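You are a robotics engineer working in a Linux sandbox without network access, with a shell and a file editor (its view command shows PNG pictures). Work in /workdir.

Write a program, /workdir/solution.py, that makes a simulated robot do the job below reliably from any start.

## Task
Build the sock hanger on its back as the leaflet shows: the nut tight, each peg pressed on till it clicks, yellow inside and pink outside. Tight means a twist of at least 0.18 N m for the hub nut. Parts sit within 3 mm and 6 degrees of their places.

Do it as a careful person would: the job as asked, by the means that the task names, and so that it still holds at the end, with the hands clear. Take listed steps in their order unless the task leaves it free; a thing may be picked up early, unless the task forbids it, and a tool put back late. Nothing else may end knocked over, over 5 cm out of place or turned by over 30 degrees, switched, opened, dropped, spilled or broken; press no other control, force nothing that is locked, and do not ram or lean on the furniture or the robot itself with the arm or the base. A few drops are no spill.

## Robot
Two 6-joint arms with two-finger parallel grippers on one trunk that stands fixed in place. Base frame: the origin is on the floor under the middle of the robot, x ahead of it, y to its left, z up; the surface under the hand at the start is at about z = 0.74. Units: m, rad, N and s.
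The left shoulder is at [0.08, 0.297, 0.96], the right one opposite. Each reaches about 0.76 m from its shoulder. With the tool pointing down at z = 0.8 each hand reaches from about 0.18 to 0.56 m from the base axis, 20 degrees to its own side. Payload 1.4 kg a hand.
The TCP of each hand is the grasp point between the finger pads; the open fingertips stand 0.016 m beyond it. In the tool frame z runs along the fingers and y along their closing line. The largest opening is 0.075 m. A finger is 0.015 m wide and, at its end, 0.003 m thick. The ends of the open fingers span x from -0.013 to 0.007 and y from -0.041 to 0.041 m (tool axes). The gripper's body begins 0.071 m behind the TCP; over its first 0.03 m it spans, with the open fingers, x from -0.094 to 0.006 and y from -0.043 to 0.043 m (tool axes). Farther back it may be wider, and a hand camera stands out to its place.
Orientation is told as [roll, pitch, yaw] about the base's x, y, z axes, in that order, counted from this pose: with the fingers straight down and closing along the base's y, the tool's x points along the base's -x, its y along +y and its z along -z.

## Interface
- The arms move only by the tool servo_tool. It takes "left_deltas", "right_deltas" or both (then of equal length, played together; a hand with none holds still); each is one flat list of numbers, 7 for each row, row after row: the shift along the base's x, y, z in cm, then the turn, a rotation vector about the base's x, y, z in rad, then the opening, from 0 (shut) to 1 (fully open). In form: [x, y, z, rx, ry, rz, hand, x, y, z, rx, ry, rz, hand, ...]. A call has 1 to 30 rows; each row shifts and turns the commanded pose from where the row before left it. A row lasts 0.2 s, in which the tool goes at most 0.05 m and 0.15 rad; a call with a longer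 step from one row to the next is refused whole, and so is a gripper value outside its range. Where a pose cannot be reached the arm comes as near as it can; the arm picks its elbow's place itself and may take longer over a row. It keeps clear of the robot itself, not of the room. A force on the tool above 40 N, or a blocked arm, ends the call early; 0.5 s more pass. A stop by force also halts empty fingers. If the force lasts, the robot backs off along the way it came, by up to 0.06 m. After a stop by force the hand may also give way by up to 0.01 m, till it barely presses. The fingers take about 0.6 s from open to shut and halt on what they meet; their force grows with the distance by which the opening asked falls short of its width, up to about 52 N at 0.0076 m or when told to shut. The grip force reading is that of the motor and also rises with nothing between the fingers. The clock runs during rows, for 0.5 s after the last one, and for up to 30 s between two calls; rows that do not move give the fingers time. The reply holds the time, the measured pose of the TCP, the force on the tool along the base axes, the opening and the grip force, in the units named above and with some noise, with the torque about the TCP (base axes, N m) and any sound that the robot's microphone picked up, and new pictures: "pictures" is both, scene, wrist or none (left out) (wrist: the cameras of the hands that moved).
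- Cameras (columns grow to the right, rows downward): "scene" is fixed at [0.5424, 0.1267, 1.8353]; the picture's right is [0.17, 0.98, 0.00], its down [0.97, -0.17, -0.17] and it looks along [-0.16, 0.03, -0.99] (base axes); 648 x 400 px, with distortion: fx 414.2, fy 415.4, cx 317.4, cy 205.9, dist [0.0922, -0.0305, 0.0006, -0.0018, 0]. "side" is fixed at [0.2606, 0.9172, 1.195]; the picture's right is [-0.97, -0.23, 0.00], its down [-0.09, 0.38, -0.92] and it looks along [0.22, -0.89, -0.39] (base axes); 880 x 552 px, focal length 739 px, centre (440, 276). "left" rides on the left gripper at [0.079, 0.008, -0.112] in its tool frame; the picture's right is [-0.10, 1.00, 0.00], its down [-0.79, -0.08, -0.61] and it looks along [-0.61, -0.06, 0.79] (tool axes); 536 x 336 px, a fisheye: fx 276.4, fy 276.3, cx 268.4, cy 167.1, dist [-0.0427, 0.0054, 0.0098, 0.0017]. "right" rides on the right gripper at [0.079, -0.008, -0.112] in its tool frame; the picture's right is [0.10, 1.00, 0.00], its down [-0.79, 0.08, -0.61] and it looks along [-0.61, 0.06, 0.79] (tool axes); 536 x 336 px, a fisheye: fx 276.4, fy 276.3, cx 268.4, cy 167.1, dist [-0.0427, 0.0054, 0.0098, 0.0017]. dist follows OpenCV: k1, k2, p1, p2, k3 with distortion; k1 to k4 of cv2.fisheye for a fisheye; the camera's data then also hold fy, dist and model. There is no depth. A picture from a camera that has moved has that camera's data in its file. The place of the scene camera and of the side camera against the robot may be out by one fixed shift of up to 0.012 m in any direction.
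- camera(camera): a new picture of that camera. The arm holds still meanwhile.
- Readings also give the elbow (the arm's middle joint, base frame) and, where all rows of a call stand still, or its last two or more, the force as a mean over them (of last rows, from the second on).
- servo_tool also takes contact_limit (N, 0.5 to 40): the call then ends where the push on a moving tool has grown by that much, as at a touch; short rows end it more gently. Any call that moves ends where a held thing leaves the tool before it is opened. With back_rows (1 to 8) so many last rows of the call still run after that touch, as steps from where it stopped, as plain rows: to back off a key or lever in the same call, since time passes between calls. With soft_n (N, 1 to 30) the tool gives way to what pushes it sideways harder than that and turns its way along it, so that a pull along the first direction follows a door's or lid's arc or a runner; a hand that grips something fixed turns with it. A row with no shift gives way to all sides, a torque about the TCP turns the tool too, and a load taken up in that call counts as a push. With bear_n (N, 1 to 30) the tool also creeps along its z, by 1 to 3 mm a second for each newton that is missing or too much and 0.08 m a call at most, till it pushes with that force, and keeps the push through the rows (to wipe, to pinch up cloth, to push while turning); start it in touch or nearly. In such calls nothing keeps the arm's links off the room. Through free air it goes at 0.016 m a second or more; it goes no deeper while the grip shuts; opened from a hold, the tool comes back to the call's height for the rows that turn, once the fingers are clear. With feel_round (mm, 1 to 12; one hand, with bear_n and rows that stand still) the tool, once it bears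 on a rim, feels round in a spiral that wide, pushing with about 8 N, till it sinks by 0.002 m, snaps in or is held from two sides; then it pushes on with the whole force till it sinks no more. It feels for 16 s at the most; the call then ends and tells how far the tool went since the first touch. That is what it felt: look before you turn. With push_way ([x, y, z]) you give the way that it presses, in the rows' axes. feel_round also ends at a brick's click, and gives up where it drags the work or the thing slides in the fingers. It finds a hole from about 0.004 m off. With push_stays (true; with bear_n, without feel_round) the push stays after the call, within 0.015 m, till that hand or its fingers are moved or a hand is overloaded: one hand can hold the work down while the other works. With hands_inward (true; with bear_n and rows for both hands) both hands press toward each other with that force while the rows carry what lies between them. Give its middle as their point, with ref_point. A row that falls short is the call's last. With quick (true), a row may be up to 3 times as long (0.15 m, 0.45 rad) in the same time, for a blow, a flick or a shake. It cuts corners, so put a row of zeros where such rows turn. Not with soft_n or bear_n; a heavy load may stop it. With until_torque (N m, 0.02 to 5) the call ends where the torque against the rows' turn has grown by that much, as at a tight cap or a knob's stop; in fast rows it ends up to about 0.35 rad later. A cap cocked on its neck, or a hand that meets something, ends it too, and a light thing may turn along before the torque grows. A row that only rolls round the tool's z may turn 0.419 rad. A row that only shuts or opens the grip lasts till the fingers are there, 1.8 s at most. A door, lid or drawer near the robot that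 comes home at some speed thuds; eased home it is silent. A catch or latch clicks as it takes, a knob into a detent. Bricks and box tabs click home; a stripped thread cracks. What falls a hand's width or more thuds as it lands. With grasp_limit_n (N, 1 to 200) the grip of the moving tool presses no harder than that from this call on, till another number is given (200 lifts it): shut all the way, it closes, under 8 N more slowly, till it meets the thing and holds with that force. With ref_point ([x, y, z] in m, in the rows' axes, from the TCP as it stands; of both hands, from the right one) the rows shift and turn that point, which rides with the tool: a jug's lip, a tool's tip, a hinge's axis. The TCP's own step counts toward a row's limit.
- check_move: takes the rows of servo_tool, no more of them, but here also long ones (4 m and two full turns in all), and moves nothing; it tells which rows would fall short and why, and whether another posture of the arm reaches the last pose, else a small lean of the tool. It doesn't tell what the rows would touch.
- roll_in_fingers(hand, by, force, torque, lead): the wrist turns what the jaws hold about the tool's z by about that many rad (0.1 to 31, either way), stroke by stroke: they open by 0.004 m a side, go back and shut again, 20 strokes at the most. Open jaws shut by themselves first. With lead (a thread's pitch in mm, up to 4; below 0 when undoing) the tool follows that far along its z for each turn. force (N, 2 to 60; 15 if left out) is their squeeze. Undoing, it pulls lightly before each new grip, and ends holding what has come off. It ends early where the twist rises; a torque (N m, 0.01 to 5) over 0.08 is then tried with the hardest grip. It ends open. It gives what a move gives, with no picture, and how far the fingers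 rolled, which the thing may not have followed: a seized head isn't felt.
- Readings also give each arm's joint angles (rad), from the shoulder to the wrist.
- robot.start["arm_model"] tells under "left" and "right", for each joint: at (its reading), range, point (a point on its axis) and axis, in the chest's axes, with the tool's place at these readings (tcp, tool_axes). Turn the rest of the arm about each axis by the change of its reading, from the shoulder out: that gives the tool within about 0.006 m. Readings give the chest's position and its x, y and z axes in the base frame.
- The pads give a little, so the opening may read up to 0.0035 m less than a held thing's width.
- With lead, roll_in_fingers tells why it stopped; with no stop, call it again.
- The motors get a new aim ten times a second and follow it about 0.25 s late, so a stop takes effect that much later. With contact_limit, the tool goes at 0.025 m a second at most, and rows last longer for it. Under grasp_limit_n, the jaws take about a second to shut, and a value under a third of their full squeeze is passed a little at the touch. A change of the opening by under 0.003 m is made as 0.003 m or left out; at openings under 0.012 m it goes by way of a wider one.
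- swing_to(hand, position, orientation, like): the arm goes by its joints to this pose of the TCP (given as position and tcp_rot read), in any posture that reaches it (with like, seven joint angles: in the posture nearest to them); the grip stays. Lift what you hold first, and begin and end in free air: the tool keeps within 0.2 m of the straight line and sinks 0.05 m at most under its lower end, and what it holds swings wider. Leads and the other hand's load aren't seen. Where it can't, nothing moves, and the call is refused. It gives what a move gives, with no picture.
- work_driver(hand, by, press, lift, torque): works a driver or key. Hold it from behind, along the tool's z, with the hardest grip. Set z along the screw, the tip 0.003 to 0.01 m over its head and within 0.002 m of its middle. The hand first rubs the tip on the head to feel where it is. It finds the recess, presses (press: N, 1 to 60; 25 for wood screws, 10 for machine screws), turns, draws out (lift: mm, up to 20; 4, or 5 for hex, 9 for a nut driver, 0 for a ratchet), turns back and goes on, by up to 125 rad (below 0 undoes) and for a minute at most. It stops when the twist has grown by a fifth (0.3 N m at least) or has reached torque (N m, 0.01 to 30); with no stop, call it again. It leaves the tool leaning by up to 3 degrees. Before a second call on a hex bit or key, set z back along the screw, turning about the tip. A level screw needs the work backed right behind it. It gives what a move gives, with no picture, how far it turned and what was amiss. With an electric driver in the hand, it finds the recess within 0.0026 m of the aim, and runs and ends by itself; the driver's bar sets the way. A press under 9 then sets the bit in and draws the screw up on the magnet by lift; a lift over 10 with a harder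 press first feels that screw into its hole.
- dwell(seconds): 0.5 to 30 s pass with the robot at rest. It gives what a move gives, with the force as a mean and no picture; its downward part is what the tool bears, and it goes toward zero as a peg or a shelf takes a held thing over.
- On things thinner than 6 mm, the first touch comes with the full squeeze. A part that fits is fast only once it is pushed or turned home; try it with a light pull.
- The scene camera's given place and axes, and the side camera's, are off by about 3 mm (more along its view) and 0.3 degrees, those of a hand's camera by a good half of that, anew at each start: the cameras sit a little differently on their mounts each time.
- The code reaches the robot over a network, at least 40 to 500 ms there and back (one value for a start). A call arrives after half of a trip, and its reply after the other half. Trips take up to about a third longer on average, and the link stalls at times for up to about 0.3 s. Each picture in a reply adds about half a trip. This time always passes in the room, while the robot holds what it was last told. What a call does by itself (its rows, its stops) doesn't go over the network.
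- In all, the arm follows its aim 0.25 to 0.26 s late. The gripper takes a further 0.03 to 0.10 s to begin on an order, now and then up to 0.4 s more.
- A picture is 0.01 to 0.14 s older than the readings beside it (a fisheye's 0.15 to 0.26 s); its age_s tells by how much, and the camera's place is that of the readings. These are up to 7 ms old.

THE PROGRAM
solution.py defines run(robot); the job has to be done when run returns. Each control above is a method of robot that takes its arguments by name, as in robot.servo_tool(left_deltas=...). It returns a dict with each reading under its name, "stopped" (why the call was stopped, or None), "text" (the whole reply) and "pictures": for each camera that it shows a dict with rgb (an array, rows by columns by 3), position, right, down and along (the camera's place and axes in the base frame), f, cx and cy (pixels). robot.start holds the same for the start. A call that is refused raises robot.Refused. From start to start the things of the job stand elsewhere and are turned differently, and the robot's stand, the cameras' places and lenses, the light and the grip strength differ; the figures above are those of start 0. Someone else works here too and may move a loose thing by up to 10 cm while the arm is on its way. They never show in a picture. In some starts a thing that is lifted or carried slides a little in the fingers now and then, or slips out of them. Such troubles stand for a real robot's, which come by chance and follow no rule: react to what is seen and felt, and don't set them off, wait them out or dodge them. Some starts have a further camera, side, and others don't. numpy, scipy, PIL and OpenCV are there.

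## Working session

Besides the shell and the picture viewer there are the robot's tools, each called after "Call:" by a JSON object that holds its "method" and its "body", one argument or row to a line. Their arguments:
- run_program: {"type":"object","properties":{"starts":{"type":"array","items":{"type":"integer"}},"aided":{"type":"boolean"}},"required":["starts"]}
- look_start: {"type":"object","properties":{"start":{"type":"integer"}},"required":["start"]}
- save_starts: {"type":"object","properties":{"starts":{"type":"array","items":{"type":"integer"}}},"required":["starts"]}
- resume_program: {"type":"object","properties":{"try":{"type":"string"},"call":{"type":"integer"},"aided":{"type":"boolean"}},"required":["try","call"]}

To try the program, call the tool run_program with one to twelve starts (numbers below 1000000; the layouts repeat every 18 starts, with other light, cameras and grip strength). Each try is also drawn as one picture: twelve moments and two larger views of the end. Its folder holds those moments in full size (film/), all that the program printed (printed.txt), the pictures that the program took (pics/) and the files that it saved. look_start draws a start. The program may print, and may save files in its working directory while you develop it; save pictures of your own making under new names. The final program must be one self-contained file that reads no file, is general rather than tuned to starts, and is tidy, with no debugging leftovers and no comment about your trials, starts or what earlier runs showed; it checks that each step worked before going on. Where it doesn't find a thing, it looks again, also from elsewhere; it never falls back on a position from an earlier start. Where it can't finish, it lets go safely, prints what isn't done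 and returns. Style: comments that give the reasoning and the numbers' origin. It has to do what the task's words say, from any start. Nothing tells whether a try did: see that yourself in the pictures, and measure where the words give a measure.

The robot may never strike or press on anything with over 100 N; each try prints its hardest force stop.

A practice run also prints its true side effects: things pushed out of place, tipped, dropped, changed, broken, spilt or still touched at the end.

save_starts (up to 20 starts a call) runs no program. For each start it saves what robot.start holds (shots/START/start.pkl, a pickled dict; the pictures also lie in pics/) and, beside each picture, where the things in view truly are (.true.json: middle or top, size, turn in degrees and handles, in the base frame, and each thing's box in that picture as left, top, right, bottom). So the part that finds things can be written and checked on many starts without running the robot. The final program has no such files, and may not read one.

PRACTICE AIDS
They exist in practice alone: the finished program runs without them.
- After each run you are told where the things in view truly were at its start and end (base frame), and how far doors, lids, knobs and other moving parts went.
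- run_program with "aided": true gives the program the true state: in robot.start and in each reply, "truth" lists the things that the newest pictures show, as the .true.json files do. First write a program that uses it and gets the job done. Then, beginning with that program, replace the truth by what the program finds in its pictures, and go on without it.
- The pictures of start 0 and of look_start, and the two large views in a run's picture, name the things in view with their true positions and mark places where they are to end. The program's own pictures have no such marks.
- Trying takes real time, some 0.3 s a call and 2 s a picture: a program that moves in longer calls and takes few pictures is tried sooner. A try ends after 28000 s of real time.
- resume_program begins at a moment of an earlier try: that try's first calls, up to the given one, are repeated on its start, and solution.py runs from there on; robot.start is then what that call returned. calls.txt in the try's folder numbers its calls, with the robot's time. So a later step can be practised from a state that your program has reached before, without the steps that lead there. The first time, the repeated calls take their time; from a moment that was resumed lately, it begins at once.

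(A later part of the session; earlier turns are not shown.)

```bash
cd /workdir/dev; cat t_ov.py; grep -n "see" ../runs/032_start138/trace.txt | awk -F'[][ ]' '$2>=60 && $2<=90' | cut -c1-330; echo; grep "see" ../runs/032_start131/trace.txt | awk -F'[][ ]' '$2>=160 && $2<=272' | cut -c1-330; sed -n 1,259p ../src/c_vision.py
```

```text
import sys,cv2,numpy as np
run=sys.argv[1]; x0,y0,x1,y1=map(int,sys.argv[2].split(',')); cols=int(sys.argv[3]); ims=[]
for n in sys.argv[4:]:
    im=cv2.imread(f'/workdir/runs/{run}/ov/{int(n):04d}.jpg')[2*y0:2*y1,2*x0:2*x1]
    im=cv2.resize(im,None,fx=1500/cols/im.shape[1],fy=1500/cols/im.shape[1],interpolation=cv2.INTER_CUBIC); cv2.putText(im,n,(5,20),0,0.7,(0,0,255),2); ims.append(im)
ims+=[ims[0]*0]*(-len(ims)%cols)
cv2.imwrite('/workdir/v/m1.png',np.vstack([np.hstack(ims[i:i+cols]) for i in range(0,len(ims),cols)]))
35:[62 t146]   see right 0.2s warm:1.0/0.90 warm:0.7/0.68 warm:0.6/0.78 warm:0.6/0.75 ppeg:1.0/0.88 ypeg:0.6/0.93 thub:0.4/0.68 wdisc:0.5/0.80 missing 16 []
37:[65 t157]   see left 2.1s warm:0.8/0.89 ypeg:1.0/0.94 warm:0.9/0.86 ppeg:1.0/0.89 ppeg:0.5/0.62 ypeg:1.0/0.87 wdisc:1.0/0.78 warm:0.9/0.73 thub:0.8/0.74 rnut:1.0/0.87 warm:0.5/0.81 missing 16 []
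39:[67 t161]   see left 0.7s warm:1.0/0.91 ypeg:0.9/0.85 warm:0.9/0.89 ppeg:1.0/0.83 ypeg:0.9/0.90 warm:0.9/0.65 warm:0.7/0.87 wdisc:1.0/0.69 thub:0.8/0.79 rnut:0.8/0.85 missing 16 []
40:[71 t167]   see left 1.8s warm:1.0/0.86 ypeg:1.0/0.77 warm:0.6/0.87 ppeg:1.0/0.84 ppeg:0.3/0.68 ypeg:0.7/0.94 wdisc:0.1/0.39 warm:0.6/0.83 rnut:0.2/0.38 thub:0.5/0.86 warm:0.4/0.38 missing 16 []
41:[76 t178]   see left 0.8s warm*:0.5/0.93 warm:0.7/0.99 thook:0.9/0.74 ppeg:1.0/0.84 ypeg:0.9/0.80 ypeg:0.7/0.44 ppeg:0.4/0.87 thub:0.3/0.62 warm:0.3/0.82 missing 16 []
43:[79 t182]   see left 0.2s warm*:0.5/0.81 warm:0.9/0.94 ppeg:1.0/0.78 ypeg:0.6/0.80 ypeg:0.7/0.37 ppeg:0.2/0.81 thub:0.4/0.52 thook:0.5/0.62 warm:0.2/0.76 missing 16 []
47:[88 t194]   see left 1.5s warm:0.8/0.97 warm:1.0/0.82 ppeg:1.0/0.80 ypeg:0.4/0.61 ypeg:0.8/0.67 ppeg:0.3/0.82 thook:0.7/0.70 thub:0.4/0.61 warm:0.3/0.79 missing 16 []
49:[90 t201]   see left 2.1s warm:1.0/0.93 ypeg:1.0/0.82 ppeg:1.0/0.89 warm:0.9/0.63 ppeg:0.8/0.82 ypeg:0.8/0.94 wdisc:0.7/0.65 warm:0.6/0.86 thub:0.9/0.71 rnut:0.5/0.82 warm:0.3/0.57 missing 16 []

[162 t343]   see left 0.5s warm:0.9/0.90 thook:1.0/0.71 ppeg:0.4/0.91 missing 16 []
[168 t352]   see left 0.5s warm*:0.6/0.86 thub:0.7/0.70 warm:1.0/0.79 warm:1.0/0.63 wdisc:0.3/0.71 missing 16 []
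[171 t357]   see left 0.4s warm*:0.6/0.92 thub:0.4/0.54 warm:0.8/0.72 warm:0.8/0.60 warm:0.2/0.83 wdisc:0.3/0.65 ypeg:0.5/0.70 ppeg:0.7/0.82 missing 16 []
[179 t368]   see left 0.6s warm*:0.6/0.91 thub:0.3/0.51 warm:0.8/0.72 warm:0.7/0.61 warm:0.2/0.86 wdisc:0.3/0.67 ypeg:0.5/0.70 ppeg:0.6/0.82 missing 16 []
[188 t382]   see left 0.3s warm:0.7/0.98 ppeg:0.8/0.76 thub:0.9/0.59 warm:0.8/0.75 warm:0.7/0.60 warm:0.8/0.80 wdisc:0.3/0.74 ypeg:0.5/0.59 missing 16 []
[191 t394]   see right 0.5s thook:0.9/0.64 ppeg:0.5/0.81 ypeg:0.4/0.62 warm:0.1/0.80 missing 16 []
[197 t402]   see right 1.4s ppeg:0.8/0.68 ypeg:0.8/0.86 thook:0.7/0.61 missing 16 []
[210 t424]   see right 0.5s thook:1.0/0.56 warm:0.5/0.72 warm:0.8/0.69 thub:0.4/0.40 missing 16 []
[213 t437]   see left 0.5s thook:1.0/0.76 warm:0.7/0.94 warm:1.0/0.67 ypeg:0.9/0.17 ppeg:1.0/0.69 ypeg:0.3/0.21 thub:0.5/0.56 warm:0.2/0.67 warm:0.1/0.54 missing 15 [('peg', 'yellow')]
[216 t441]   see left 0.3s thook:0.8/0.73 warm:0.9/0.95 warm:1.0/0.61 ppeg:0.5/0.73 ppeg:0.9/0.68 ypeg:0.7/0.41 thub:0.4/0.59 missing 15 [('peg', 'yellow')]
[221 t450]   see left 0.3s thook*:0.4/0.67 warm:1.0/0.85 warm:1.0/0.83 ppeg:0.8/0.82 thub:0.4/0.64 wdisc:1.0/0.78 missing 15 [('peg', 'yellow')]
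[224 t454]   see left 0.5s thook*:0.4/0.53 warm:1.0/0.84 warm:1.0/0.84 thub:0.4/0.54 wdisc:1.0/0.71 ppeg:0.5/0.85 warm:0.1/0.91 warm:0.1/0.99 missing 15 [('peg', 'yellow')]
[233 t468]   see left 0.3s thook:1.0/0.70 warm:1.0/0.84 warm:1.0/0.84 thub:0.4/0.61 wdisc:1.0/0.73 ppeg:0.6/0.89 missing 15 [('peg', 'yellow')]
[236 t479]   see right 0.7s ppeg:1.0/0.78 ppeg:1.0/0.77 ypeg:1.0/0.68 ypeg:1.0/0.69 missing 16 []
[239 t488]   see left 0.3s ppeg:1.0/0.85 wdisc:1.0/0.77 warm:0.9/0.72 thub:0.6/0.56 thook:0.9/0.63 warm:0.8/0.59 ypeg:0.3/0.87 warm:0.4/0.81 ypeg:0.4/0.70 warm:0.4/0.63 missing 16 []
[242 t492]   see left 0.3s ypeg:0.7/0.77 ppeg:0.8/0.74 wdisc:0.9/0.78 warm:0.8/0.68 rnut:0.6/0.81 thub:0.6/0.53 thook:0.8/0.71 warm:0.8/0.60 ypeg:0.3/0.68 warm:0.2/0.75 warm:0.2/0.84 missing 16 []
[247 t501]   see left 0.3s wdisc*:0.8/0.68 thub:0.5/0.74 warm:1.0/0.74 warm:1.0/0.84 thook:0.2/0.51 ppeg:0.9/0.92 warm:0.1/0.54 warm:0.2/0.87 missing 16 []
[250 t505]   see left 0.3s wdisc*:0.8/0.65 thub:0.4/0.71 warm:1.0/0.73 warm:0.8/0.85 thook:0.2/0.71 warm:0.3/0.89 ppeg:0.7/0.90 missing 16 []
[256 t514]   see left 0.2s wdisc*:0.8/0.67 thub:0.5/0.76 warm:1.0/0.71 warm:0.8/0.82 thook:0.2/0.63 warm:0.3/0.88 ppeg:0.6/0.90 missing 16 []
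[270 t533]   see left 0.3s thub:0.6/0.54 warm:0.8/0.77 wdisc:0.9/0.66 warm:0.8/0.87 thook:0.6/0.64 warm:0.8/0.90 warm:0.2/0.81 ppeg:0.7/0.91 missing 16 []
[272 t538]   see left 0.5s ypeg:1.0/0.82 ppeg:0.8/0.77 rnut:1.0/0.68 warm:0.5/0.78 missing 16 []


# ------------------------------------------------------------------------------------ vision

def colour_maps(rgb):
    """For each colour that matters, how surely each pixel has it (0 to 1).

    The ratios of red and blue to green hardly change with shade or exposure, till red is
    overexposed: then yellow, pink and red fade toward white, and their bounds have to follow.
    """
    light = np.log(cv2.GaussianBlur(rgb.astype(np.float32), (0, 0), 0.7) + 6)
    u, v, top = light[..., 0] - light[..., 1], light[..., 2] - light[..., 1], light.max(2)
    lit, glare = ramp(top, np.log(26), np.log(40)), ramp(light[..., 0], np.log(200), np.log(235))
    purple, green = v / np.maximum(u, 0.1), ramp(u + 0.2 * v, -0.07, -0.13)
    maps = dict(
        teal=ramp(u, -0.28, -0.5) * ramp(v, 0.3, 0.15) * ramp(v - u, 0.2, 0.4) * lit,
        yellow=(ramp(v * (1 + 0.7 * glare), -0.6, -0.9) * ramp(u + 0.15 * glare, 0, 0.1)
                * ramp(u, 0.7, 0.55) * lit),
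        pink=ramp(u * (1 + glare), 0.25, 0.45) * ramp(purple, 0.04, 0.15) * lit,
        red=(ramp(u * (1 + 3.5 * glare), 0.6, 0.9) * ramp(purple + 0.1 * glare, 0.16, 0.06)
             * ramp(v, -0.45, -0.3) * lit),
        white=((1 - green) * ramp(u * (1 + 0.8 * glare), 0.3, 0.2) * ramp(v, -0.4, -0.28)
               * ramp(v, 0.25, 0.12) * ramp(top, np.log(60), np.log(95))),
        blue=ramp(v, 0.1, 0.25) * ramp(u, 0.2, 0.05) * ramp(u + v, -0.3, -0.1),
        green=green * ramp(v, -0.05, -0.12) * ramp(v, -0.7, -0.55) * ramp(v - u, 0.3, 0.15))
    maps['ground'] = np.maximum(maps['blue'], maps['green'])
    return {name: values.astype(np.float32) for name, values in maps.items()}


def look_up(image, pixels):
    """The image's values between pixels; cv2.remap takes only maps of modest width."""
    flat = pixels.reshape(-1, 2).astype(np.float32)
    padded = np.pad(flat, ((0, 1024 - len(flat) % 1024), (0, 0))).reshape(-1, 1024, 2)
    values = cv2.remap(image, padded, None, cv2.INTER_LINEAR, borderMode=cv2.BORDER_REPLICATE)
    return values.reshape(-1, *image.shape[2:])[:len(flat)].reshape(
        *pixels.shape[:-1], *image.shape[2:])


class View:
    """A picture with its lens and, in T, the best guess at its camera's pose."""

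    def __init__(self, picture):
        self.rgb = picture['rgb'].astype(np.float32)
        self.colours = colour_maps(self.rgb)
        self.size = np.array(self.rgb.shape[1::-1])
        self.pixels = np.dstack(np.meshgrid(*map(np.arange, self.size)))
        self.f = np.array([picture['f'], picture.get('fy', picture['f'])])
        self.centre = np.array([picture['cx'], picture['cy']])
        self.dist = picture.get('dist', np.zeros(5))
        self.fisheye = picture.get('model') == 'fisheye'
        axes = np.c_[picture['right'], picture['down'], picture['along']]
        self.T = self.given = pose(picture['position'], rot(rotvec(axes)))

    def _lens(self, flat):
        """Where the lens puts a ray; rays are told by their angle for a fisheye, else by slope."""
        k, r2 = self.dist, (flat ** 2).sum(-1, keepdims=True)
        if self.fisheye:
            return flat * (1 + r2 * (k[0] + r2 * (k[1] + r2 * (k[2] + r2 * k[3]))))
        skew = np.array([k[3], k[2]])
        radial = 1 + r2 * (k[0] + r2 * (k[1] + r2 * k[4]))
        return flat * (radial + 2 * (flat @ skew)[..., None]) + r2 * skew

    def project(self, points):
        p = (points - self.T[:3, 3]) @ self.T[:3, :3]
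        r = np.linalg.norm(p[..., :2], axis=-1, keepdims=True) + 1e-12
        scale = np.arctan2(r, p[..., 2:]) / r if self.fisheye else 1 / p[..., 2:]
        return self._lens(p[..., :2] * scale) * self.f + self.centre

    def at_height(self, pixels, z):
        """Where the pixels' rays come down to a height; rays that don't are taken far away."""
        flat = wanted = (pixels - self.centre) / self.f
        for _ in range(8):
            flat = flat + 0.8 * (wanted - self._lens(flat))
        r = np.linalg.norm(flat, axis=-1, keepdims=True) + 1e-12
        angle = r if self.fisheye else np.arctan(r)
        rays = np.concatenate([flat / r * np.sin(angle), np.cos(angle)], -1) @ self.T[:3, :3].T
        return self.T[:3, 3] + rays * (z - self.T[2, 3]) / np.minimum(rays[..., 2:], -1e-3)

    def shows(self, pixels):
        inside = ((pixels > 4) & (pixels < self.size - 5)).all(-1)
        if self.fisheye:  # its corners are dark
            inside &= np.linalg.norm(pixels - self.centre, axis=-1) < 0.52 * self.size[0]
        return inside

    def distance(self, points):
        return np.linalg.norm(points - self.T[:3, 3], axis=-1)

    def blobs(self, colour, where):
        mask = np.uint8(where & (self.colours[colour] > 0.5))
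        count, labels = cv2.connectedComponents(
            cv2.morphologyEx(mask, cv2.MORPH_OPEN, np.ones((3, 3))))
        return [labels == k for k in range(1, count)]

    def silhouette(self, solid, T, mask=None, corner=(0, 0)):
        mask = np.zeros(self.size[::-1], np.uint8) if mask is None else mask
        pixels = (self.project(carry(T, solid.corners)) - corner) * 8
        for piece in np.split(pixels, np.cumsum([len(p) for p in solid.pieces[:-1]])):
            cv2.fillConvexPoly(mask, cv2.convexHull(np.int32(piece)), 1, shift=3)
        return mask


class Edges:
    """The points of a solid's edges that a view should show, and how they move with the solid."""

    def __init__(self, view, solid, T, blockers):
        eye = carry(inverse(T), view.T[:3, 3])
        sight = unit(eye - solid.points)
        f1, f2 = (solid.n1 * sight).sum(1), (solid.n2 * sight).sum(1)
        contour = ((f1 > 0) != (f2 > 0)) & solid.convex
        k = np.flatnonzero(contour | (solid.sharp & (f1 > 0.1) & (f2 > 0.1)))
        bulge = unit(solid.n1[k] + solid.n2[k])
        out = unit(np.cross(solid.along[k], sight[k]))
        out *= np.where((out * bulge).sum(1) < 0, -1, 1)[:, None]
        starts = solid.points[k] + 0.2 * MM * bulge + 0.3 * MM * sight[k]
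        seen = ~solid.blocks(starts, eye)
        k, out, starts = k[seen], out[seen], carry(T, starts[seen])
        # On the outline the part's colour ends; other edges have the part on both sides.
        outline = contour[k] & ~solid.blocks(solid.points[k] + MM * out - 0.2 * sight[k], eye)
        points, out = carry(T, solid.points[k]), out @ T[:3, :3].T
        sunk = (points[:, 2] < MAT_TOP + CLOTH) & (solid is not SOLIDS['mat'])
        pixels = view.project(points)
        seen = view.shows(pixels)
        for other, at in blockers:
            back = inverse(at)
            seen[seen] = ~other.blocks(carry(back, starts[seen]), carry(back, view.T[:3, 3]))
        self.whole = outline.sum()
        points, out, along = points[seen], out[seen], solid.along[k[seen]] @ T[:3, :3].T
        self.pixels, self.outline, self.sunk = pixels[seen], outline[seen], sunk[seen]
        self.along = unit(view.project(points + 0.1 * MM * along) - self.pixels)
        moved = (view.project(points + 0.1 * MM * out) - self.pixels) / (0.1 * MM)
        moved -= self.along * (moved * self.along).sum(1, keepdims=True)
        self.out = unit(moved)
        gain = out * np.linalg.norm(moved, axis=1, keepdims=True)
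        self.jacobian = np.c_[gain, np.cross(points - carry(T, solid.middle), gain)]
        # A bar's few end points say as much as the many along its sides.
        self.rarity = 1 / (4 + ((self.out @ self.out[self.outline].T) ** 2).sum(1))

    def across(self, offsets, part=slice(None)):
        return self.pixels[part, None] + offsets[..., None] * self.out[part, None]

    def find(self, view, colour, reach):
        """For each point, how many pixels farther out the picture has an edge, and how clear."""
        steps = np.arange(-reach - 2, reach + 2.01, 0.5)
        lines = self.across(steps)
        rgb = sum(look_up(view.rgb, lines + k * self.along[:, None]) for k in (-0.8, 0, 0.8)) / 3
        slope, ends = np.zeros((2, *rgb.shape[:2]))
        slope[:, 2:-2] = np.linalg.norm(rgb[:, 4:] - rgb[:, :-4], axis=2) / 2
        own = look_up(view.colours[colour], lines)
        ends[:, 4:-4] = own[:, :-8] * (1 - own[:, 8:])
        peak = (slope >= np.roll(slope, 1, 1)) & (slope > np.roll(slope, -1, 1))
        merit = np.sqrt(slope) * peak * np.where(self.outline[:, None], 0.25 + ends, 1)
        merit *= np.exp(-0.8 * (steps / reach) ** 2) * (np.abs(steps) <= reach)
        rows, best = np.arange(len(merit)), np.clip(merit.argmax(1), 3, len(steps) - 4)
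        a, b, c = (slope[rows, best + k] for k in (-1, 0, 1))
        found = steps[best] + np.clip(0.25 * (a - c) / np.minimum(a - 2 * b + c, -1e-6), -1, 1)
        # Blur makes the brighter side look up to half a pixel wider than it is.
        inner, outer = (rgb[rows, best + k] @ [0.3, 0.59, 0.11] for k in (-3, 3))
        found -= 0.5 * (inner - outer) / (inner + outer + 1)
        clear = ramp(b, 3, 14) * (merit[rows, best] > 0)
        return found, clear * np.where(self.outline, 0.3 + 0.7 * ends[rows, best], 0.8)


def scattered(rounds, count, size):
    """Trial steps for a random search: from none to long, each in only some of the directions."""
    random, shape = np.random.default_rng(0), (rounds, count, size)
    lengths = np.linspace(0, 1.5, count)[:, None]
    return random.normal(size=shape) * (random.random(shape) < 0.6) * lengths


class Fit:
    """A solid's pose fitted to one view, starting from a guess with the given covariance.

    T            the pose found
    seen         the share of the outline that lies in view
    support      the share of that outline which the picture bears out: good, fair or less
    score        edges borne out less edges missed, to choose between look-alike poses
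    flawed       whether the solid stands out over bare ground or shows no hole where it has one
    information  and pull: what the picture says about the twist from the guess, for the filter
    """
    LEAST_POINTS = 12
    NOISE = 0.8  # pixels
    SWELL = 0.4  # pixels
    TRIALS = scattered(3, 500, 6)

    def __init__(self, view, solid, colour, guess, covariance, blockers):
        self.T, self.seen, self.support, self.score = guess, 0, 0, -np.inf
        self.good = self.fair = self.flawed = False
        self.information, self.pull = np.zeros((6, 6)), np.zeros(6)
        middle, twist = carry(guess, solid.middle), np.zeros(6)
        edges = Edges(view, solid, guess, blockers)
        if edges.outline.sum() < self.LEAST_POINTS:
            return
        doubt = np.sqrt(np.average((edges.jacobian @ covariance * edges.jacobian).sum(1),
                                   weights=edges.rarity))
        if doubt > 2:
            twist = self._rough(view.colours[colour], edges, covariance, doubt)
        for reach in [r for r in (14, 8, 5) if r < 2 * doubt] + [3, 2]:
            edges = Edges(view, solid, twisted(guess, twist, middle), blockers)
            if edges.outline.sum() < self.LEAST_POINTS:
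                return
            found, clear = edges.find(view, colour, reach)
            J, outline, step, misses = edges.jacobian, edges.outline, np.zeros(6), found
            for _ in range(4):  # least squares, heeding ever less the points that disagree
                weight = clear * np.where(edges.sunk, 0.1, 1) / self.NOISE ** 2
                weight /= 1 + (misses / (reach / 3)) ** 2
                # The whole outline may look too wide or too narrow, which says nothing of distance.
                share = weight * outline / (weight @ outline + self.SWELL ** -2)
                heeded = weight[:, None] * (J - np.outer(outline, share @ J))
                self.information = J.T @ heeded
                self.pull = self.information @ twist + found @ heeded
                step = covariance @ np.linalg.solve(
                    np.eye(6) + self.information @ covariance, self.pull) - twist
                misses = found - J @ step
                misses -= outline * np.clip(share @ misses, -1, 1)
            twist = twist + step
        slack = np.where(edges.sunk, 2.5, 1)
        match = clear * np.exp(-0.5 * (misses / slack) ** 2)
        self.T = twisted(guess, twist, middle)
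        self.seen = edges.outline.sum() / edges.whole
        say = np.sqrt(edges.rarity)
        say /= say[edges.outline].mean()
        # Where the part lies in deep shade, no edge is to be expected.
        inside = edges.across(np.array([-1.5]))[:, 0]
        lit = 0.3 + ramp(look_up(view.rgb, inside).max(1), 30, 70)
        self.support = np.average(match, weights=say * lit * edges.outline)
        self.good, self.fair = self.support > 0.42, self.support > 0.34
        self.edges, self.twist = edges, twist
        bare = look_up(view.colours['ground'], inside) * (1 - clear) * (edges.outline & ~edges.sunk)
        hole = self._hole_contrast(view, solid)
        self.flawed = np.average(bare, weights=say * edges.outline) > 0.1 or hole < -0.3
        self.score = (say * (match - 0.25 - bare))[~edges.sunk].sum() + 60 * hole
        self.score *= 1 if self.T[2, 2] > 0.6 else 0.8  # most parts lie the right way up

    def _hole_contrast(self, view, solid):
        """How much darker the hole is than the face round it: from -0.5 (no hole) to 0.5."""
        for centre, radius, facing in solid.holes:
            if facing @ unit(carry(inverse(self.T), view.T[:3, 3]) - centre) > 0.55:
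                rings = centre + np.array([0.45, 1.55])[:, None, None] * ring(radius, 0, 12)
                pixels = view.project(carry(self.T, rings))
                if view.shows(pixels).all():
                    hole, face = np.median(look_up(view.rgb, pixels).max(2), axis=1)
                    return ramp(hole / (face + 1), 0.95, 0.6) - 0.5
        return 0

    def _rough(self, own, edges, covariance, doubt):
        """Of many likely twists, the one whose outline best parts the colour from the rest."""
        values, vectors = np.linalg.eigh(covariance)
        scale = np.sqrt(np.maximum(values, 0))[:, None] * vectors.T
        shares = np.cumsum(edges.rarity * edges.outline)
        some = np.searchsorted(shares, np.linspace(0.005, 0.995, 80) * shares[-1])
        best = np.zeros(6)
        for trials, gap in zip(self.TRIALS, 1.5 + doubt / np.array([5, 7, 12])):
            shifts = edges.jacobian[some] @ ((best + trials) @ scale).T
            blurred = cv2.GaussianBlur(own, (0, 0), gap / 2)
            contrast = (look_up(blurred, edges.across(shifts - gap, some))
                        - look_up(blurred, edges.across(shifts + gap, some)))
            merit = contrast.mean(0) - 0.005 * ((best + trials) ** 2).sum(1)
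            best = best + trials[merit.argmax()]
        return best @ scale
```

```bash
cd /workdir/dev; grep "see" ../runs/032_start126/trace.txt | awk -F'[][ ]' '$2>=37 && $2<=80' | cut -c1-250; python t_ov.py 032_start138 0,0,536,336 2 76 79 88; cp ../v/m1.png ../v/m2.png;  python t_ov.py 032_start131 0,0,536,336 2 179 188 191 213
```

```text
[37 t86]   see right 1.0s ypeg:1.0/0.75 warm:1.0/0.97 warm:0.9/0.56 ppeg:0.8/0.80 thook:0.3/0.70 missing 17 []
[40 t98]   see left 4.7s thub:1.0/0.66 warm:0.7/0.78 warm:0.9/0.65 thook:1.0/0.76 ppeg:1.0/0.85 ppeg:0.9/0.64 rnut:1.0/0.80 ypeg:0.4/0.86 warm:0.2/0.90 ypeg:0.2/0.93 ypeg:0.4/0.30 missing 17 []
[42 t103]   see left 11.2s thub:1.0/0.68 warm:1.0/0.72 ypeg:1.0/0.66 thook:0.9/0.75 ppeg:1.0/0.62 ypeg:1.0/0.91 warm:0.6/0.72 rnut:1.0/0.75 warm:0.4/0.63 ppeg:0.2/0.88 missing 17 []
[45 t110]   see left 0.8s thub:0.8/0.70 warm:1.0/0.68 ppeg:1.0/0.61 thook:0.7/0.72 warm:0.6/0.74 ypeg:0.3/0.76 rnut:0.7/0.81 ypeg:0.7/0.90 warm:0.1/0.73 missing 17 []
[55 t126]   see left 0.5s thub:1.0/0.71 warm:0.7/0.69 ppeg:0.8/0.94 thook:1.0/0.70 warm:0.9/0.66 warm:0.5/0.71 ypeg:0.2/0.86 missing 17 []
[57 t130]   see left 1.4s warm:1.0/0.87 ypeg:1.0/0.82 ppeg:1.0/0.61 ppeg:0.5/0.71 ypeg:0.8/0.89 thub:1.0/0.74 warm:0.5/0.72 missing 17 []
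[61 t136]   see left 1.1s warm:1.0/0.82 ypeg:1.0/0.82 ppeg:0.9/0.67 ppeg:0.7/0.79 ypeg:0.6/0.92 warm:0.6/0.73 rnut:0.5/0.78 thub:0.7/0.75 missing 17 []
[66 t144]   see left 0.5s warm*:0.4/0.86 ypeg:1.0/0.93 ppeg:0.2/0.53 thub:0.4/0.62 warm:0.7/0.68 thook:0.2/0.80 missing 17 []
[69 t148]   see left 0.2s warm*:0.5/0.75 thub:0.4/0.60 ypeg:1.0/0.94 warm:0.5/0.69 missing 17 []
[76 t160]   see left 0.3s warm:1.0/0.87 thub:0.4/0.62 ypeg:1.0/0.95 warm:0.6/0.66 thook:0.0/0.80 missing 17 []
[79 t171]   see right 1.2s ypeg:1.0/0.74 warm:1.0/0.96 warm:1.0/0.57 thub:0.4/0.88 thook:0.2/0.71 ppeg:0.3/0.76 missing 17 []
```

View /workdir/v/m2.png

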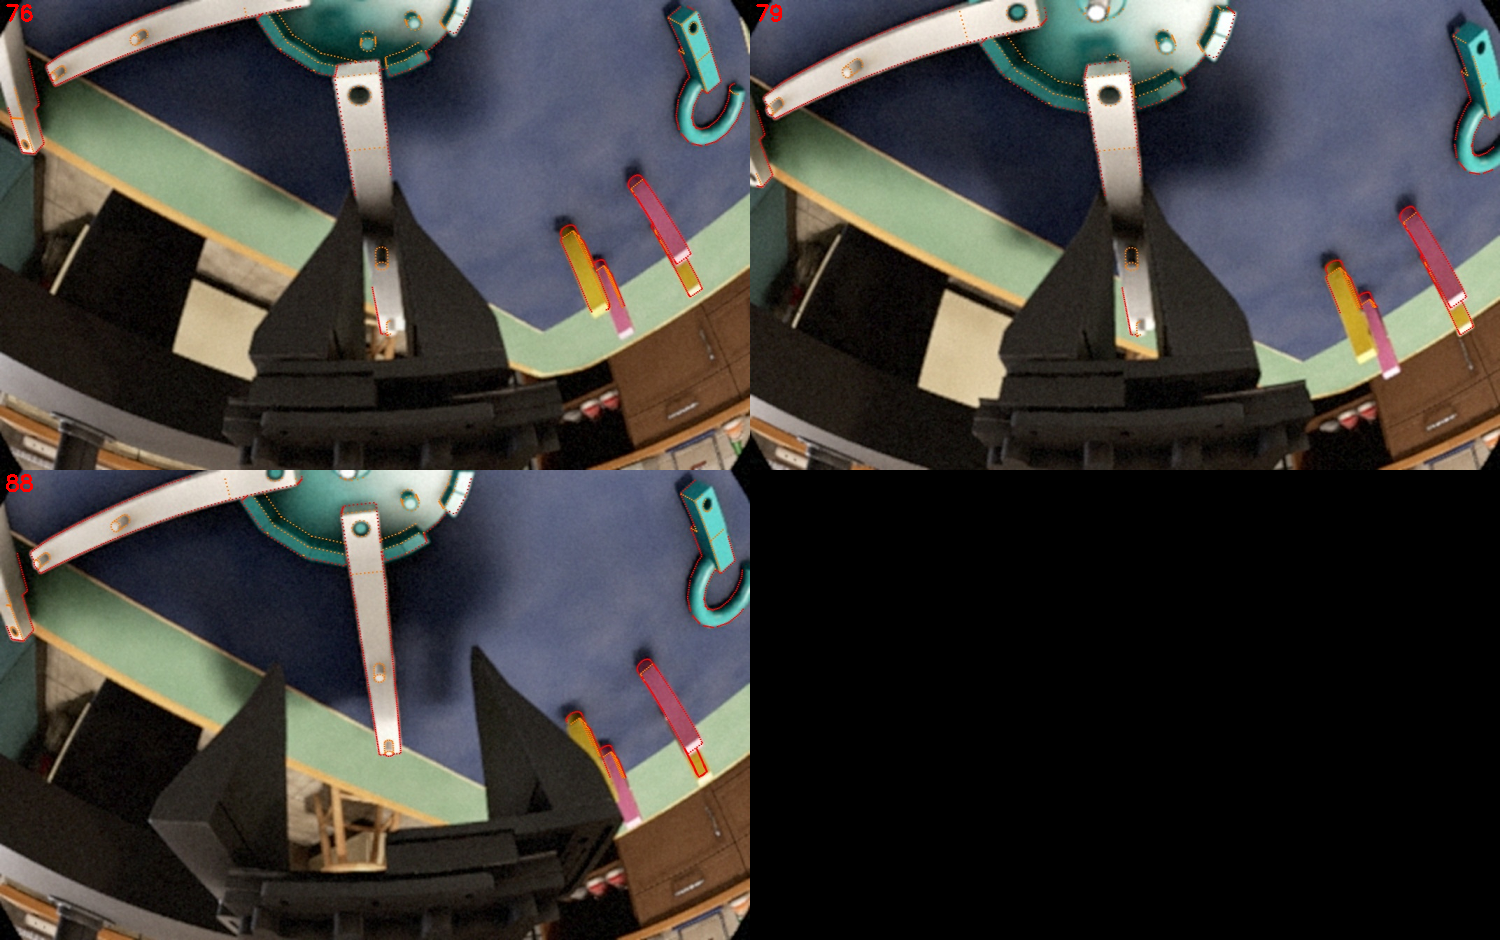

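View /workdir/v/m1.png

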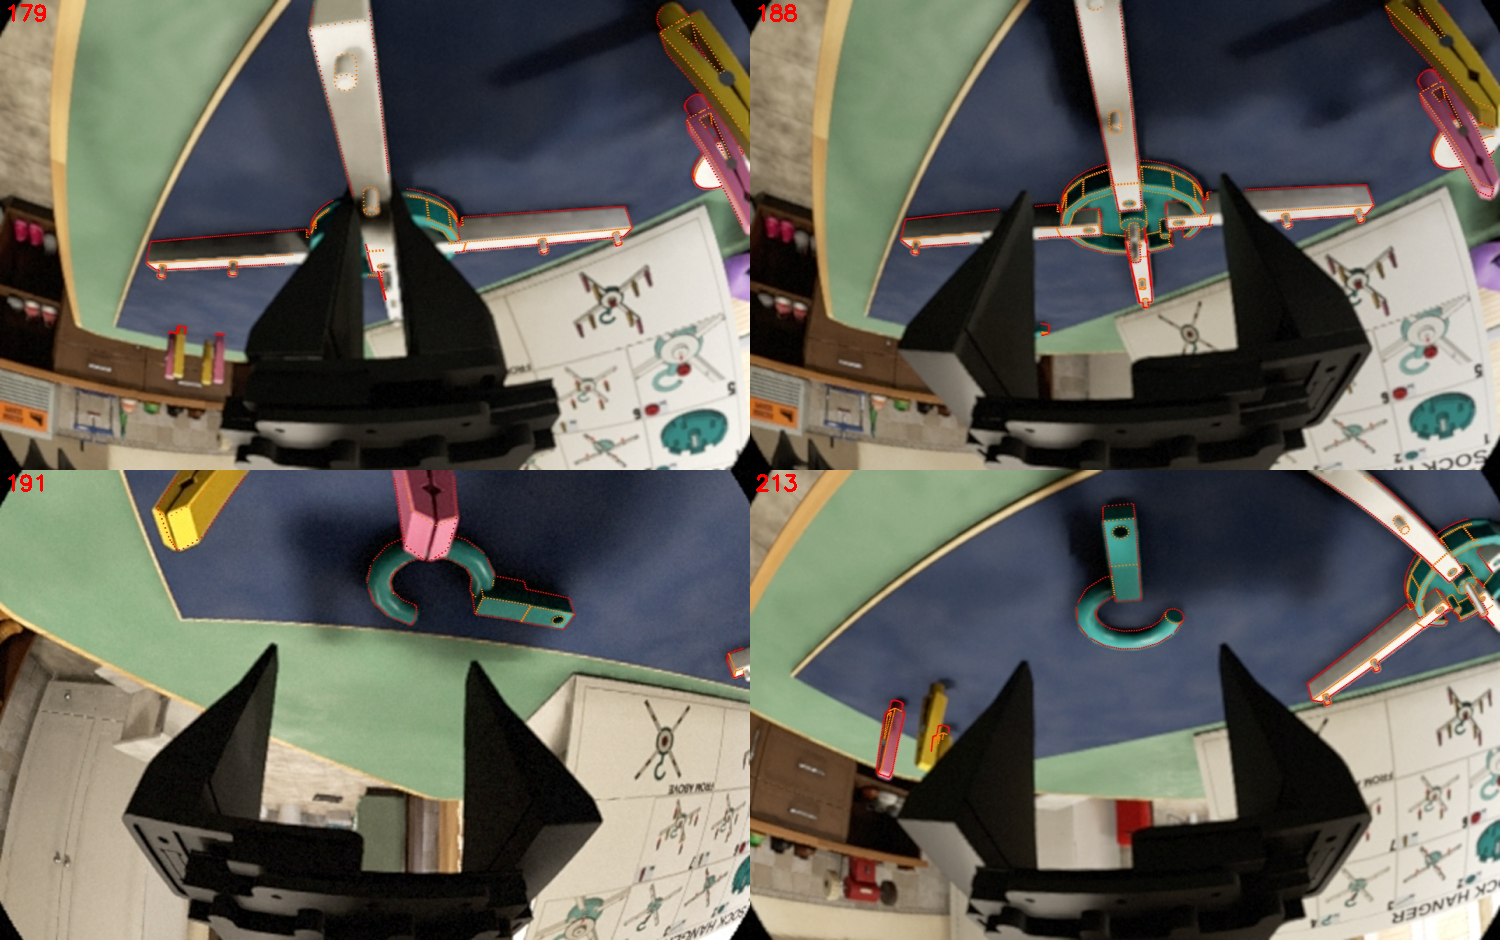

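```bash
cd /workdir/dev; for s in 128 130 137 139; do echo "== $s"; grep -v "  see\|inhand" ../runs/032_start$s/trace.txt | grep -B3 -A4 MISHAP | cut -c1-190; done; grep -h "straighten" ../runs/032_start*/trace.txt | cut -c1-80 | tr '\n' ';'
```

```text
== 128
[265 t583] PRESS hook 6 [ 0.61  0.13 -0.69]  -> [ 0.31  0.05 -0.9 ] rot [-0.25 -0.2  -0.11] depth 9.9 f 7.8 {}
[269 t588] look_at [0.59 0.29 0.75] 0.21
[272 t598] take white disc left cost 1.9 at [591.18 288.05 745.91] yaw 2 tilt 5 lean 26 w 29 to [476.57 207.24 747.  ] yaw 55 tilt 0
[279 t609] MISHAP the fingers shut to 0 mm on the white disc
[281 t612] look_at [0.4  0.04 0.77] 0.3
[284 t618] look_at [0.59 0.29 0.75] 0.21
[286 t623] take white disc left cost 1.8 at [616.17 288.84 740.  ] yaw 0 tilt 0 lean 17 w 29 to [404.49  35.18 763.49] yaw -50 tilt 0
[303 t650] PRESS disc 6 [-0.28  0.2  24.52]  -> [-0.21  0.03  0.07] rot [-0.02 -0.26 -0.03] depth 21.5 f 1.9 {}
== 130
[20 t51] look_at [ 0.57 -0.06  0.77] 0.21
[22 t57] take teal hub right cost 1.1 at [566.45 -62.66 747.  ] yaw -29 tilt 0 lean 34 w 16 to [499.11  97.55 747.  ] yaw -0 tilt 0
[31 t73] put_down teal hub [499.11  97.55 747.  ] yaw -0 tilt 0
[32 t75] MISHAP the teal hub slipped out
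[34 t77] look_at [0.5  0.1  0.75] 0.27
[37 t89] look_at [0.48 0.17 0.76] 0.21
[39 t94] take white arm left cost 0.9 at [412.5  172.88 746.99] yaw -0 tilt 0 lean 9 w 13 to [482.68  73.95 746.99] yaw -133 tilt 0
[55 t122] PRESS arm 6 [-0.06 -0.45 13.56]  -> [-0.61  0.81  0.56] rot [-0.21  0.12  0.04] depth 9.0 f 4.4 {}
== 137
[167 t348] take teal hook right cost 0.8 at [ 513.15 -104.38  746.92] yaw -87 tilt 0 lean 0 w 13 to [ 509.48 -342.78  747.  ] yaw 94 tilt 0
[176 t363] put_down teal hook [ 509.48 -342.78  747.  ] yaw 94 tilt 0
[183 t380] take white arm right cost 1.0 at [ 303.92 -207.53  746.93] yaw -82 tilt 0 lean 9 w 13 to [443.6  -52.94 746.91] yaw -45 tilt 0
[193 t402] MISHAP the white arm slipped out
[195 t404] look_at [ 0.42 -0.03  0.77] 0.3
[198 t409] look_at [ 0.5  -0.1   0.75] 0.21
[200 t413] take white arm right cost 3.1 at [446.05 -48.85 755.71] yaw -41 tilt 34 lean 17 w 13 to [ 252.38 -190.65  740.  ] yaw 85 tilt 0
[209 t430] put_down white arm [ 252.38 -190.65  740.  ] yaw 85 tilt 0
== 139
[678 t1324] PRESS peg 6 [-0.39 -0.26 11.84]  -> [ 0.8  -0.35  4.32] rot [ 0.14 -0.2  -0.1 ] depth 2.8 f 5.5 {}
[679 t1327] PRESS peg 19 [ 0.8  -0.35  4.32]  -> [ 0.31  0.37 -2.57] rot [ 0.02 -0.2  -0.21] depth 7.9 f 16.8 {'heard': 'snap'}
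[684 t1333] take yellow peg left cost 0.4 at [375.88 246.15 747.04] yaw 91 tilt 0 lean 17 w 14 to [423.46   2.35 762.84] yaw 47 tilt 0
[694 t1352] MISHAP the yellow peg slipped out
[696 t1354] look_at [ 0.36 -0.07  0.77] 0.3
[699 t1360] look_at [0.37 0.25 0.75] 0.27
[701 t1364] look_at [0.4  0.24 0.76] 0.21
[703 t1368] take yellow peg left cost 2.5 at [364.43 244.64 760.25] yaw 88 tilt 95 lean 99 w 15 to [447.28 163.06 752.9 ] yaw -23 tilt 90
[711 t1382] put_down yellow peg [447.28 163.06 752.9 ] yaw -23 tilt 90
[717 t1396] take yellow peg left cost 2.4 at [447.12 162.9  752.9 ] yaw -22 tilt 90 lean 56 w 15 to [405.2 242.3 747. ] yaw -0 tilt 0
[724 t1412] MISHAP the fingers shut to 10 mm on the yellow peg
[726 t1415] look_at [ 0.36 -0.07  0.77] 0.3
[729 t1420] look_at [0.44 0.15 0.75] 0.21
[731 t1425] take yellow peg right cost 2.8 at [452.38 178.34 752.9 ] yaw -22 tilt 90 lean 47 w 15 to [401.01  90.13 747.  ] yaw 69 tilt 0
[740 t1446] put_down yellow peg [401.01  90.13 747.  ] yaw 69 tilt 0
[494 t1043] straighten white arm 2.9 -> 0.3;[506 t1065] straighten white arm 3.1 -> -1.0;[519 t1091] straighten white arm 0.2 -> -0.0;[530 t1106] straighten teal hook 2.2 -> -0.8;[507 t925] straighten white arm 2.3 -> -0.2;[519 t949] straighten white arm 3.5 -> -0.4;[529 t964] straighten white arm 3.2 -> 0.2;[542 t980] straighten white arm 1.1 -> -0.9;[553 t995] straighten teal hook 2.0 -> -1.0;[474 t953] straighten white arm 3.6 -> 0.6;[485 t970] straighten white arm -1.6 -> -0.1;[495 t986] straighten white arm -1.8 -> -0.4;[505 t1001] straighten white arm 4.0 -> -0.9;[515 t1017] straighten teal hook 2.9 -> -2.4;[400 t728] straighten white arm 2.7 -> -0.2;[411 t741] straighten white arm 3.3 -> 0.8;[425 t764] straighten white arm 4.1 -> -1.7;[438 t784] straighten white arm -3.0 -> 0.2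;[450 t798] straighten teal hook -2.5 -> -0.0;[432 t821] straighten white arm 3.3 -> -0.0;[443 t842] straighten white arm 2.8 -> -0.5;[457 t868] straighten white arm 2.7 -> -0.4;[469 t883] straighten white arm 3.0 -> 0.5;[480 t904] straighten teal hook 3.0 -> -0.4;[527 t997] straighten white arm -1.6 -> -0.2;[538 t1018] straighten white arm -1.1 -> 0.8;[551 t1043] straighten white arm -1.9 -> -1.7;[605 t1142] straighten white arm 1.4 -> 0.8;[398 t778] straighten white arm 2.9 -> 0.1;[409 t801] straighten white arm 2.2 -> -0.2;[419 t816] straighten white arm 2.7 -> -1.3;[430 t836] straighten white arm 4.1 -> 0.5;[440 t850] straighten teal hook 3.4 -> -0.7;[485 t935] straighten white arm 1.3 -> -0.1;[483 t955] straighten white arm 3.2 -> -0.3;[494 t977] straighten white arm 2.9 -> -1.3;[505 t1000] straighten white arm 2.0 -> -0.7;[516 t1021] straighten white arm 3.7 -> -1.1;[528 t1044] straighten teal hook 1.9 -> -0.8;[454 t867] straighten white arm -1.8 -> 0.6;[464 t882] straighten white arm 2.5 -> -0.4;[480 t908] straighten white arm 2.0 -> 1.1;[490 t923] straighten white arm 3.3 -> -0.5;[387 t815] straighten white arm 2.9 -> -0.1;[398 t832] straighten white arm -1.5 -> 0.7;[409 t853] straighten white arm 2.9 -> 1.0;[420 t868] straighten teal hook 3.1 -> -2.6;[473 t973] straighten white arm -2.0 -> 0.6;[484 t989] straighten teal hook -1.9 -> -1.1;[538 t1086] straighten white arm 1.0 -> -0.2;[549 t1106] straighten white arm 0.8 -> 0.4;[402 t893] straighten white arm 2.2 -> -1.0;[416 t919] straighten white arm 3.4 -> -1.1;[427 t942] straighten white arm 3.6 -> -1.4;[439 t967] straighten white arm 2.0 -> -0.2;[450 t992] straighten teal hook 1.9 -> -0.4;[500 t1105] straighten white arm -1.6 -> -0.3;[512 t1129] straighten white arm -1.1 -> -0.4;[524 t1147] straighten white arm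 0.9 -> -0.4;
```

```bash
cd /workdir/dev; sed -n 1,40p ../src/a_geometry.py; sed -n 1,226p ../src/d_state.py
```

```text
"""Builds the sock hanger: hub, four arms, hook, clamp disc, nut, four yellow and four pink pegs.

The arms read their own pose some degrees wrong, so nothing is done blind. Solid models of the
parts are fitted to the edges in the hand cameras' pictures, and one Kalman filter holds the
parts' poses together with each arm's errors. A planner with the arms' kinematics and a height
map of the table picks hand, grip and path. Each step is looked at before the next one begins.

Lengths are in m and angles in rad; only the parts' models are written in mm.
"""
from collections import defaultdict

import cv2
import numpy as np
from scipy.linalg import block_diag
from scipy.optimize import linear_sum_assignment
from scipy.spatial import cKDTree
from scipy.spatial.transform import Rotation

MM = 1e-3
DEG = np.pi / 180
X, Y, Z = np.eye(3)
DOWN = np.diag([-1., 1., -1.])  # the tool's axes where it reads roll = pitch = yaw = 0


# ---------------------------------------------------------------------------------- geometry
# A pose is a 4 x 4 matrix; most helpers also take stacks of them. A twist is a small motion
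# (shift, rotation vector) of a body, told at a given point.

def unit(v):
    return v / (np.linalg.norm(v, axis=-1, keepdims=True) + 1e-12)


def ramp(x, zero, one):
    return np.clip((x - zero) / (one - zero), 0, 1)


def wrap(angle):
    return (angle + np.pi) % (2 * np.pi) - np.pi




# ---------------------------------------------------------------------- what is known, and how well

class Mishap(Exception):
    """A step went otherwise than planned; whoever catches it looks afresh and tries again."""


class Filter:
    """One Kalman filter over the errors of all poses. Each owner keeps its own best guess."""

    def __init__(self):
        self.P, self.owners = np.zeros((0, 0)), []

    def enrol(self, owner, covariance):
        self.P = block_diag(self.P, covariance)
        self.owners.append(owner)
        return slice(len(self.P) - len(covariance), len(self.P))

    def covariance(self, G):
        return G @ self.P @ G.T

    def correct(self, G, information, pull):
        """Takes in a measurement of G times the errors, given in information form."""
        PG = self.P @ G.T
        gain = PG @ np.linalg.inv(np.eye(len(G)) + information @ G @ PG)
        self.P = self.P - gain @ information @ PG.T
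        self.P = (self.P + self.P.T) / 2
        step = gain @ pull
        for owner in self.owners:
            owner.absorb(step[owner.slot])

    def replace(self, slot, G, noise=0):
        """The errors in that slot become G times the present errors, plus fresh noise."""
        A = np.eye(len(self.P))
        A[slot] = G
        self.P = A @ self.P @ A.T
        self.P[slot, slot] += noise


class Part:
    """A part, with its pose T in the frame of its carrier: a hand, another part or the room."""

    def __init__(self, state, kind, colour):
        self.state, self.kind, self.colour, self.solid = state, kind, colour, SOLIDS[kind]
        self.sort, self.T, self.carrier = (kind, colour), None, None
        self.seat = None      # its place on the carrier, once it is mounted
        self.clearest = 0     # how good the best view of it was, since it last moved
        self.inspections = 0
        self.strayed = False  # whether it has come to where it is by a fall or a push
        self.spoilt = defaultdict(float)  # for each hand, extra costs of grips that have failed
        self.slot = state.enrol(self, np.zeros((6, 6)))

    def __str__(self):
        return f'{self.colour} {self.kind}'

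    def frame(self):
        return self.carrier.where() if self.carrier else np.eye(4)

    def holder(self):
        """The hand that carries the part or the whole hanger with it, or None."""
        return self.carrier.holder() if isinstance(self.carrier, Part) else self.carrier

    def where(self):
        if self.T is None:
            raise Mishap(f'the {self} is no longer where it was')
        return self.frame() @ self.T

    def middle(self):
        return carry(self.where(), self.solid.middle)

    def jacobian(self, at):
        """How the part's twist at a point follows from the filter's errors."""
        G = self.carrier.jacobian(at) if self.carrier else np.zeros((6, len(self.state.P)))
        G[:, self.slot] += lever(self.middle(), at) @ twist_axes(self.frame()[:3, :3])
        return G

    def absorb(self, step):
        if self.T is not None:
            self.T = twisted(self.T, step, carry(self.T, self.solid.middle))

    def put(self, T, covariance, carrier=None):
        """Starts afresh from this pose."""
        self.T, self.carrier = T, carrier
        self.state.replace(self.slot, 0, covariance)

    def give_to(self, carrier):
        """From now on the part moves with this carrier."""
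        T, at = self.where(), self.middle()
        G = self.jacobian(at) - (carrier.jacobian(at) if carrier else 0)
        self.carrier = carrier
        self.T = inverse(self.frame()) @ T
        self.state.replace(self.slot, twist_axes(self.frame()[:3, :3].T) @ G)

    def loosen(self, covariance, about=None):
        """The part may have moved on its carrier; the covariance is in the carrier's axes."""
        L = np.eye(6) if about is None else lever(about, carry(self.T, self.solid.middle))
        self.state.P[self.slot, self.slot] += L @ covariance @ L.T

    def tie(self, T, covariance, about):
        """Takes in that the part must lie about so on its carrier."""
        G = np.zeros((6, len(self.state.P)))
        G[:, self.slot] = lever(carry(self.T, self.solid.middle), about)
        information = np.linalg.inv(covariance)
        self.state.correct(G, information, information @ twist_between(self.T, T, about))


class Hand:
    """An arm: its readings, their errors as far as they are known, and its moves."""
    # The errors, in this order: the joints' zeros, the arm's stand, what these two leave
    # unexplained in the present posture, and the camera's seat on the gripper.
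    JOINTS, STAND, LOCAL, SEAT = (slice(k, k + 6) for k in range(0, 24, 6))
    LOCAL_ERROR = spread(0.8, 0.2)
    FULL_OPENING = 0.075
    CAMERA = np.array([0.079, 0, -0.112])  # its place in the tool's frame

    def __init__(self, robot, name, state):
        self.robot, self.name, self.state = robot, name, state
        self.side = 1 if name == 'left' else -1
        self.linkage = Linkage(robot.start['arm_model'][name], robot.start['chest position'])
        self.errors = np.zeros(24)
        self.slot = state.enrol(self, block_diag(
            np.eye(6) * (2 * DEG) ** 2, spread(12, 0.5), self.LOCAL_ERROR, spread(1.8, 0.2)))
        self.q, self.opening = None, self.FULL_OPENING
        self.read(robot.start)
        # It waits at the side, out of the other arm's way and the scene camera's view. Its home,
        # high over the near edge of the table, is a way round anything on the table.
        self.parked = pose([0.26, 0.58 * self.side, 1.0], rot(0.95 * self.side * Z) @ DOWN)
        self.home = self.solve(pose([0.3, 0.28 * self.side, 1.0], DOWN))[0]

    def read(self, reply):
        q = np.array(reply[self.name + '_joint angles'])[Linkage.USED]
        if self.q is not None:  # the local error is forgotten over about half a radian
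            kept = np.exp(-np.linalg.norm(q - self.q) / 0.5)
            local = np.arange(len(self.state.P))[self.slot][self.LOCAL]
            slot = slice(local[0], local[-1] + 1)
            self.errors[self.LOCAL] *= kept
            self.state.replace(slot, kept * np.eye(len(self.state.P))[slot],
                               (1 - kept ** 2) * self.LOCAL_ERROR)
        R = Rotation.from_euler('xyz', reply[self.name + '_tcp_rot']).as_matrix() @ DOWN
        self.q, self.reading = q, pose(reply[self.name + '_position'], R)
        self.width = reply[self.name + '_width']
        self.force = np.array(reply.get(self.name + '_mean force',
                                        reply[self.name + '_wrist_force']))
        self._update()

    def absorb(self, step):
        self.errors += step
        self._update()

    def _update(self):
        self.stand = twisted(np.eye(4), self.errors[self.STAND], self.linkage.base)
        T, self.axes, self.points = self.linkage.forward(self.q + self.errors[self.JOINTS], True)
        T = self.stand @ T @ inverse(self.linkage.forward(self.q)) @ self.reading
        self.T = twisted(T, self.errors[self.LOCAL], T[:3, 3])

    def where(self):
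        return self.T

    def camera(self, view):
        seat = twisted(np.eye(4), self.errors[self.SEAT], np.zeros(3))
        return self.T @ inverse(self.reading) @ view.given @ seat

    def jacobian(self, at, view=None):
        """How the twist of the tool, or of the view's camera, follows from the filter's errors."""
        G = np.zeros((6, len(self.state.P)))
        own = G[:, self.slot]
        own[:, self.JOINTS] = np.c_[np.cross(self.axes, at - np.array(self.points)), self.axes].T
        own[:, self.STAND] = lever(self.linkage.base, at)
        own[:, self.LOCAL] = lever(self.T[:3, 3], at)
        if view:
            own[:, self.SEAT] = lever(view.T[:3, 3], at) @ twist_axes(view.T[:3, :3])
        return G

    def solve(self, T):
        """The joint readings that truly put the tool at these poses, and the room they leave."""
        return self.linkage.solve(inverse(self.stand) @ T, self.errors[self.JOINTS])

    def tool_at(self, q):
        return self.stand @ self.linkage.forward(q + self.errors[self.JOINTS])

    def reading_for(self, T):
        return self.linkage.forward(self.solve(twisted(T, -self.errors[self.LOCAL], T[:3, 3]))[0])

    def play(self, steps, rest=0, **options):
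        """Sends rows of (shift, turn) and then that many still ones."""
        steps = np.vstack([np.reshape(steps, (-1, 6)), np.zeros((max(rest, 1 - len(steps)), 6))])
        rows = np.c_[steps[:, :3] * 100, steps[:, 3:],
                     np.full(len(steps), self.opening / self.FULL_OPENING)]
        for chunk in np.array_split(rows, -(-len(rows) // 30)):
            reply = self.robot.servo_tool(**{self.name + '_deltas': chunk.ravel().tolist()},
                                          **options)
            self.read(reply)
            if reply['stopped']:
                break
        return reply

    def steps_to(self, T, pace):
        """Equal rows for the straight way to a true pose, at most that many m in each."""
        twist = twist_between(self.reading, self.reading_for(T), self.reading[:3, 3])
        rows = int(max(np.linalg.norm(twist[:3]) / pace, np.linalg.norm(twist[3:]) / 0.1)) + 1
        return np.tile(twist / rows, (rows, 1))

    def steps_round(self, point, angle):
        """Rows that swing the tool about the true upright through a point, as far as it can go."""
        start = self.tool_at(self.q)
        point = carry(start @ inverse(self.T), point)
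        turns = turn(Z, np.linspace(0, angle, int(abs(angle) / 0.135) + 2))
        way = pose(point) @ turns @ pose(-point) @ start
        q, room = self.solve(way)
        room = np.minimum(room, self.solve(raised(way, 0.04))[1])  # it has to get away upward
        T = self.linkage.forward(q[:1 + (np.minimum.accumulate(room[1:]) > 0.01).sum()])
        return np.array([twist_between(a, b, a[:3, 3]) for a, b in zip(T, T[1:])])

    def steps_along(self, *paths):
        """Rows along closely sampled paths of the joints, within the limits for one row."""
        steps, last = [], self.linkage.forward(self.q)
        for path in paths:
            for k, T in enumerate(self.linkage.forward(path)):
                twist = twist_between(last, T, last[:3, 3])
                share = max(np.linalg.norm(twist[:3]) / 0.03, np.linalg.norm(twist[3:]) / 0.11)
                if share > (1 if k < len(path) - 1 else 0.1):
                    rows = int(share / 1.3) + 1
                    steps += [twist / rows] * rows
                    last = T
        return np.array(steps)
```

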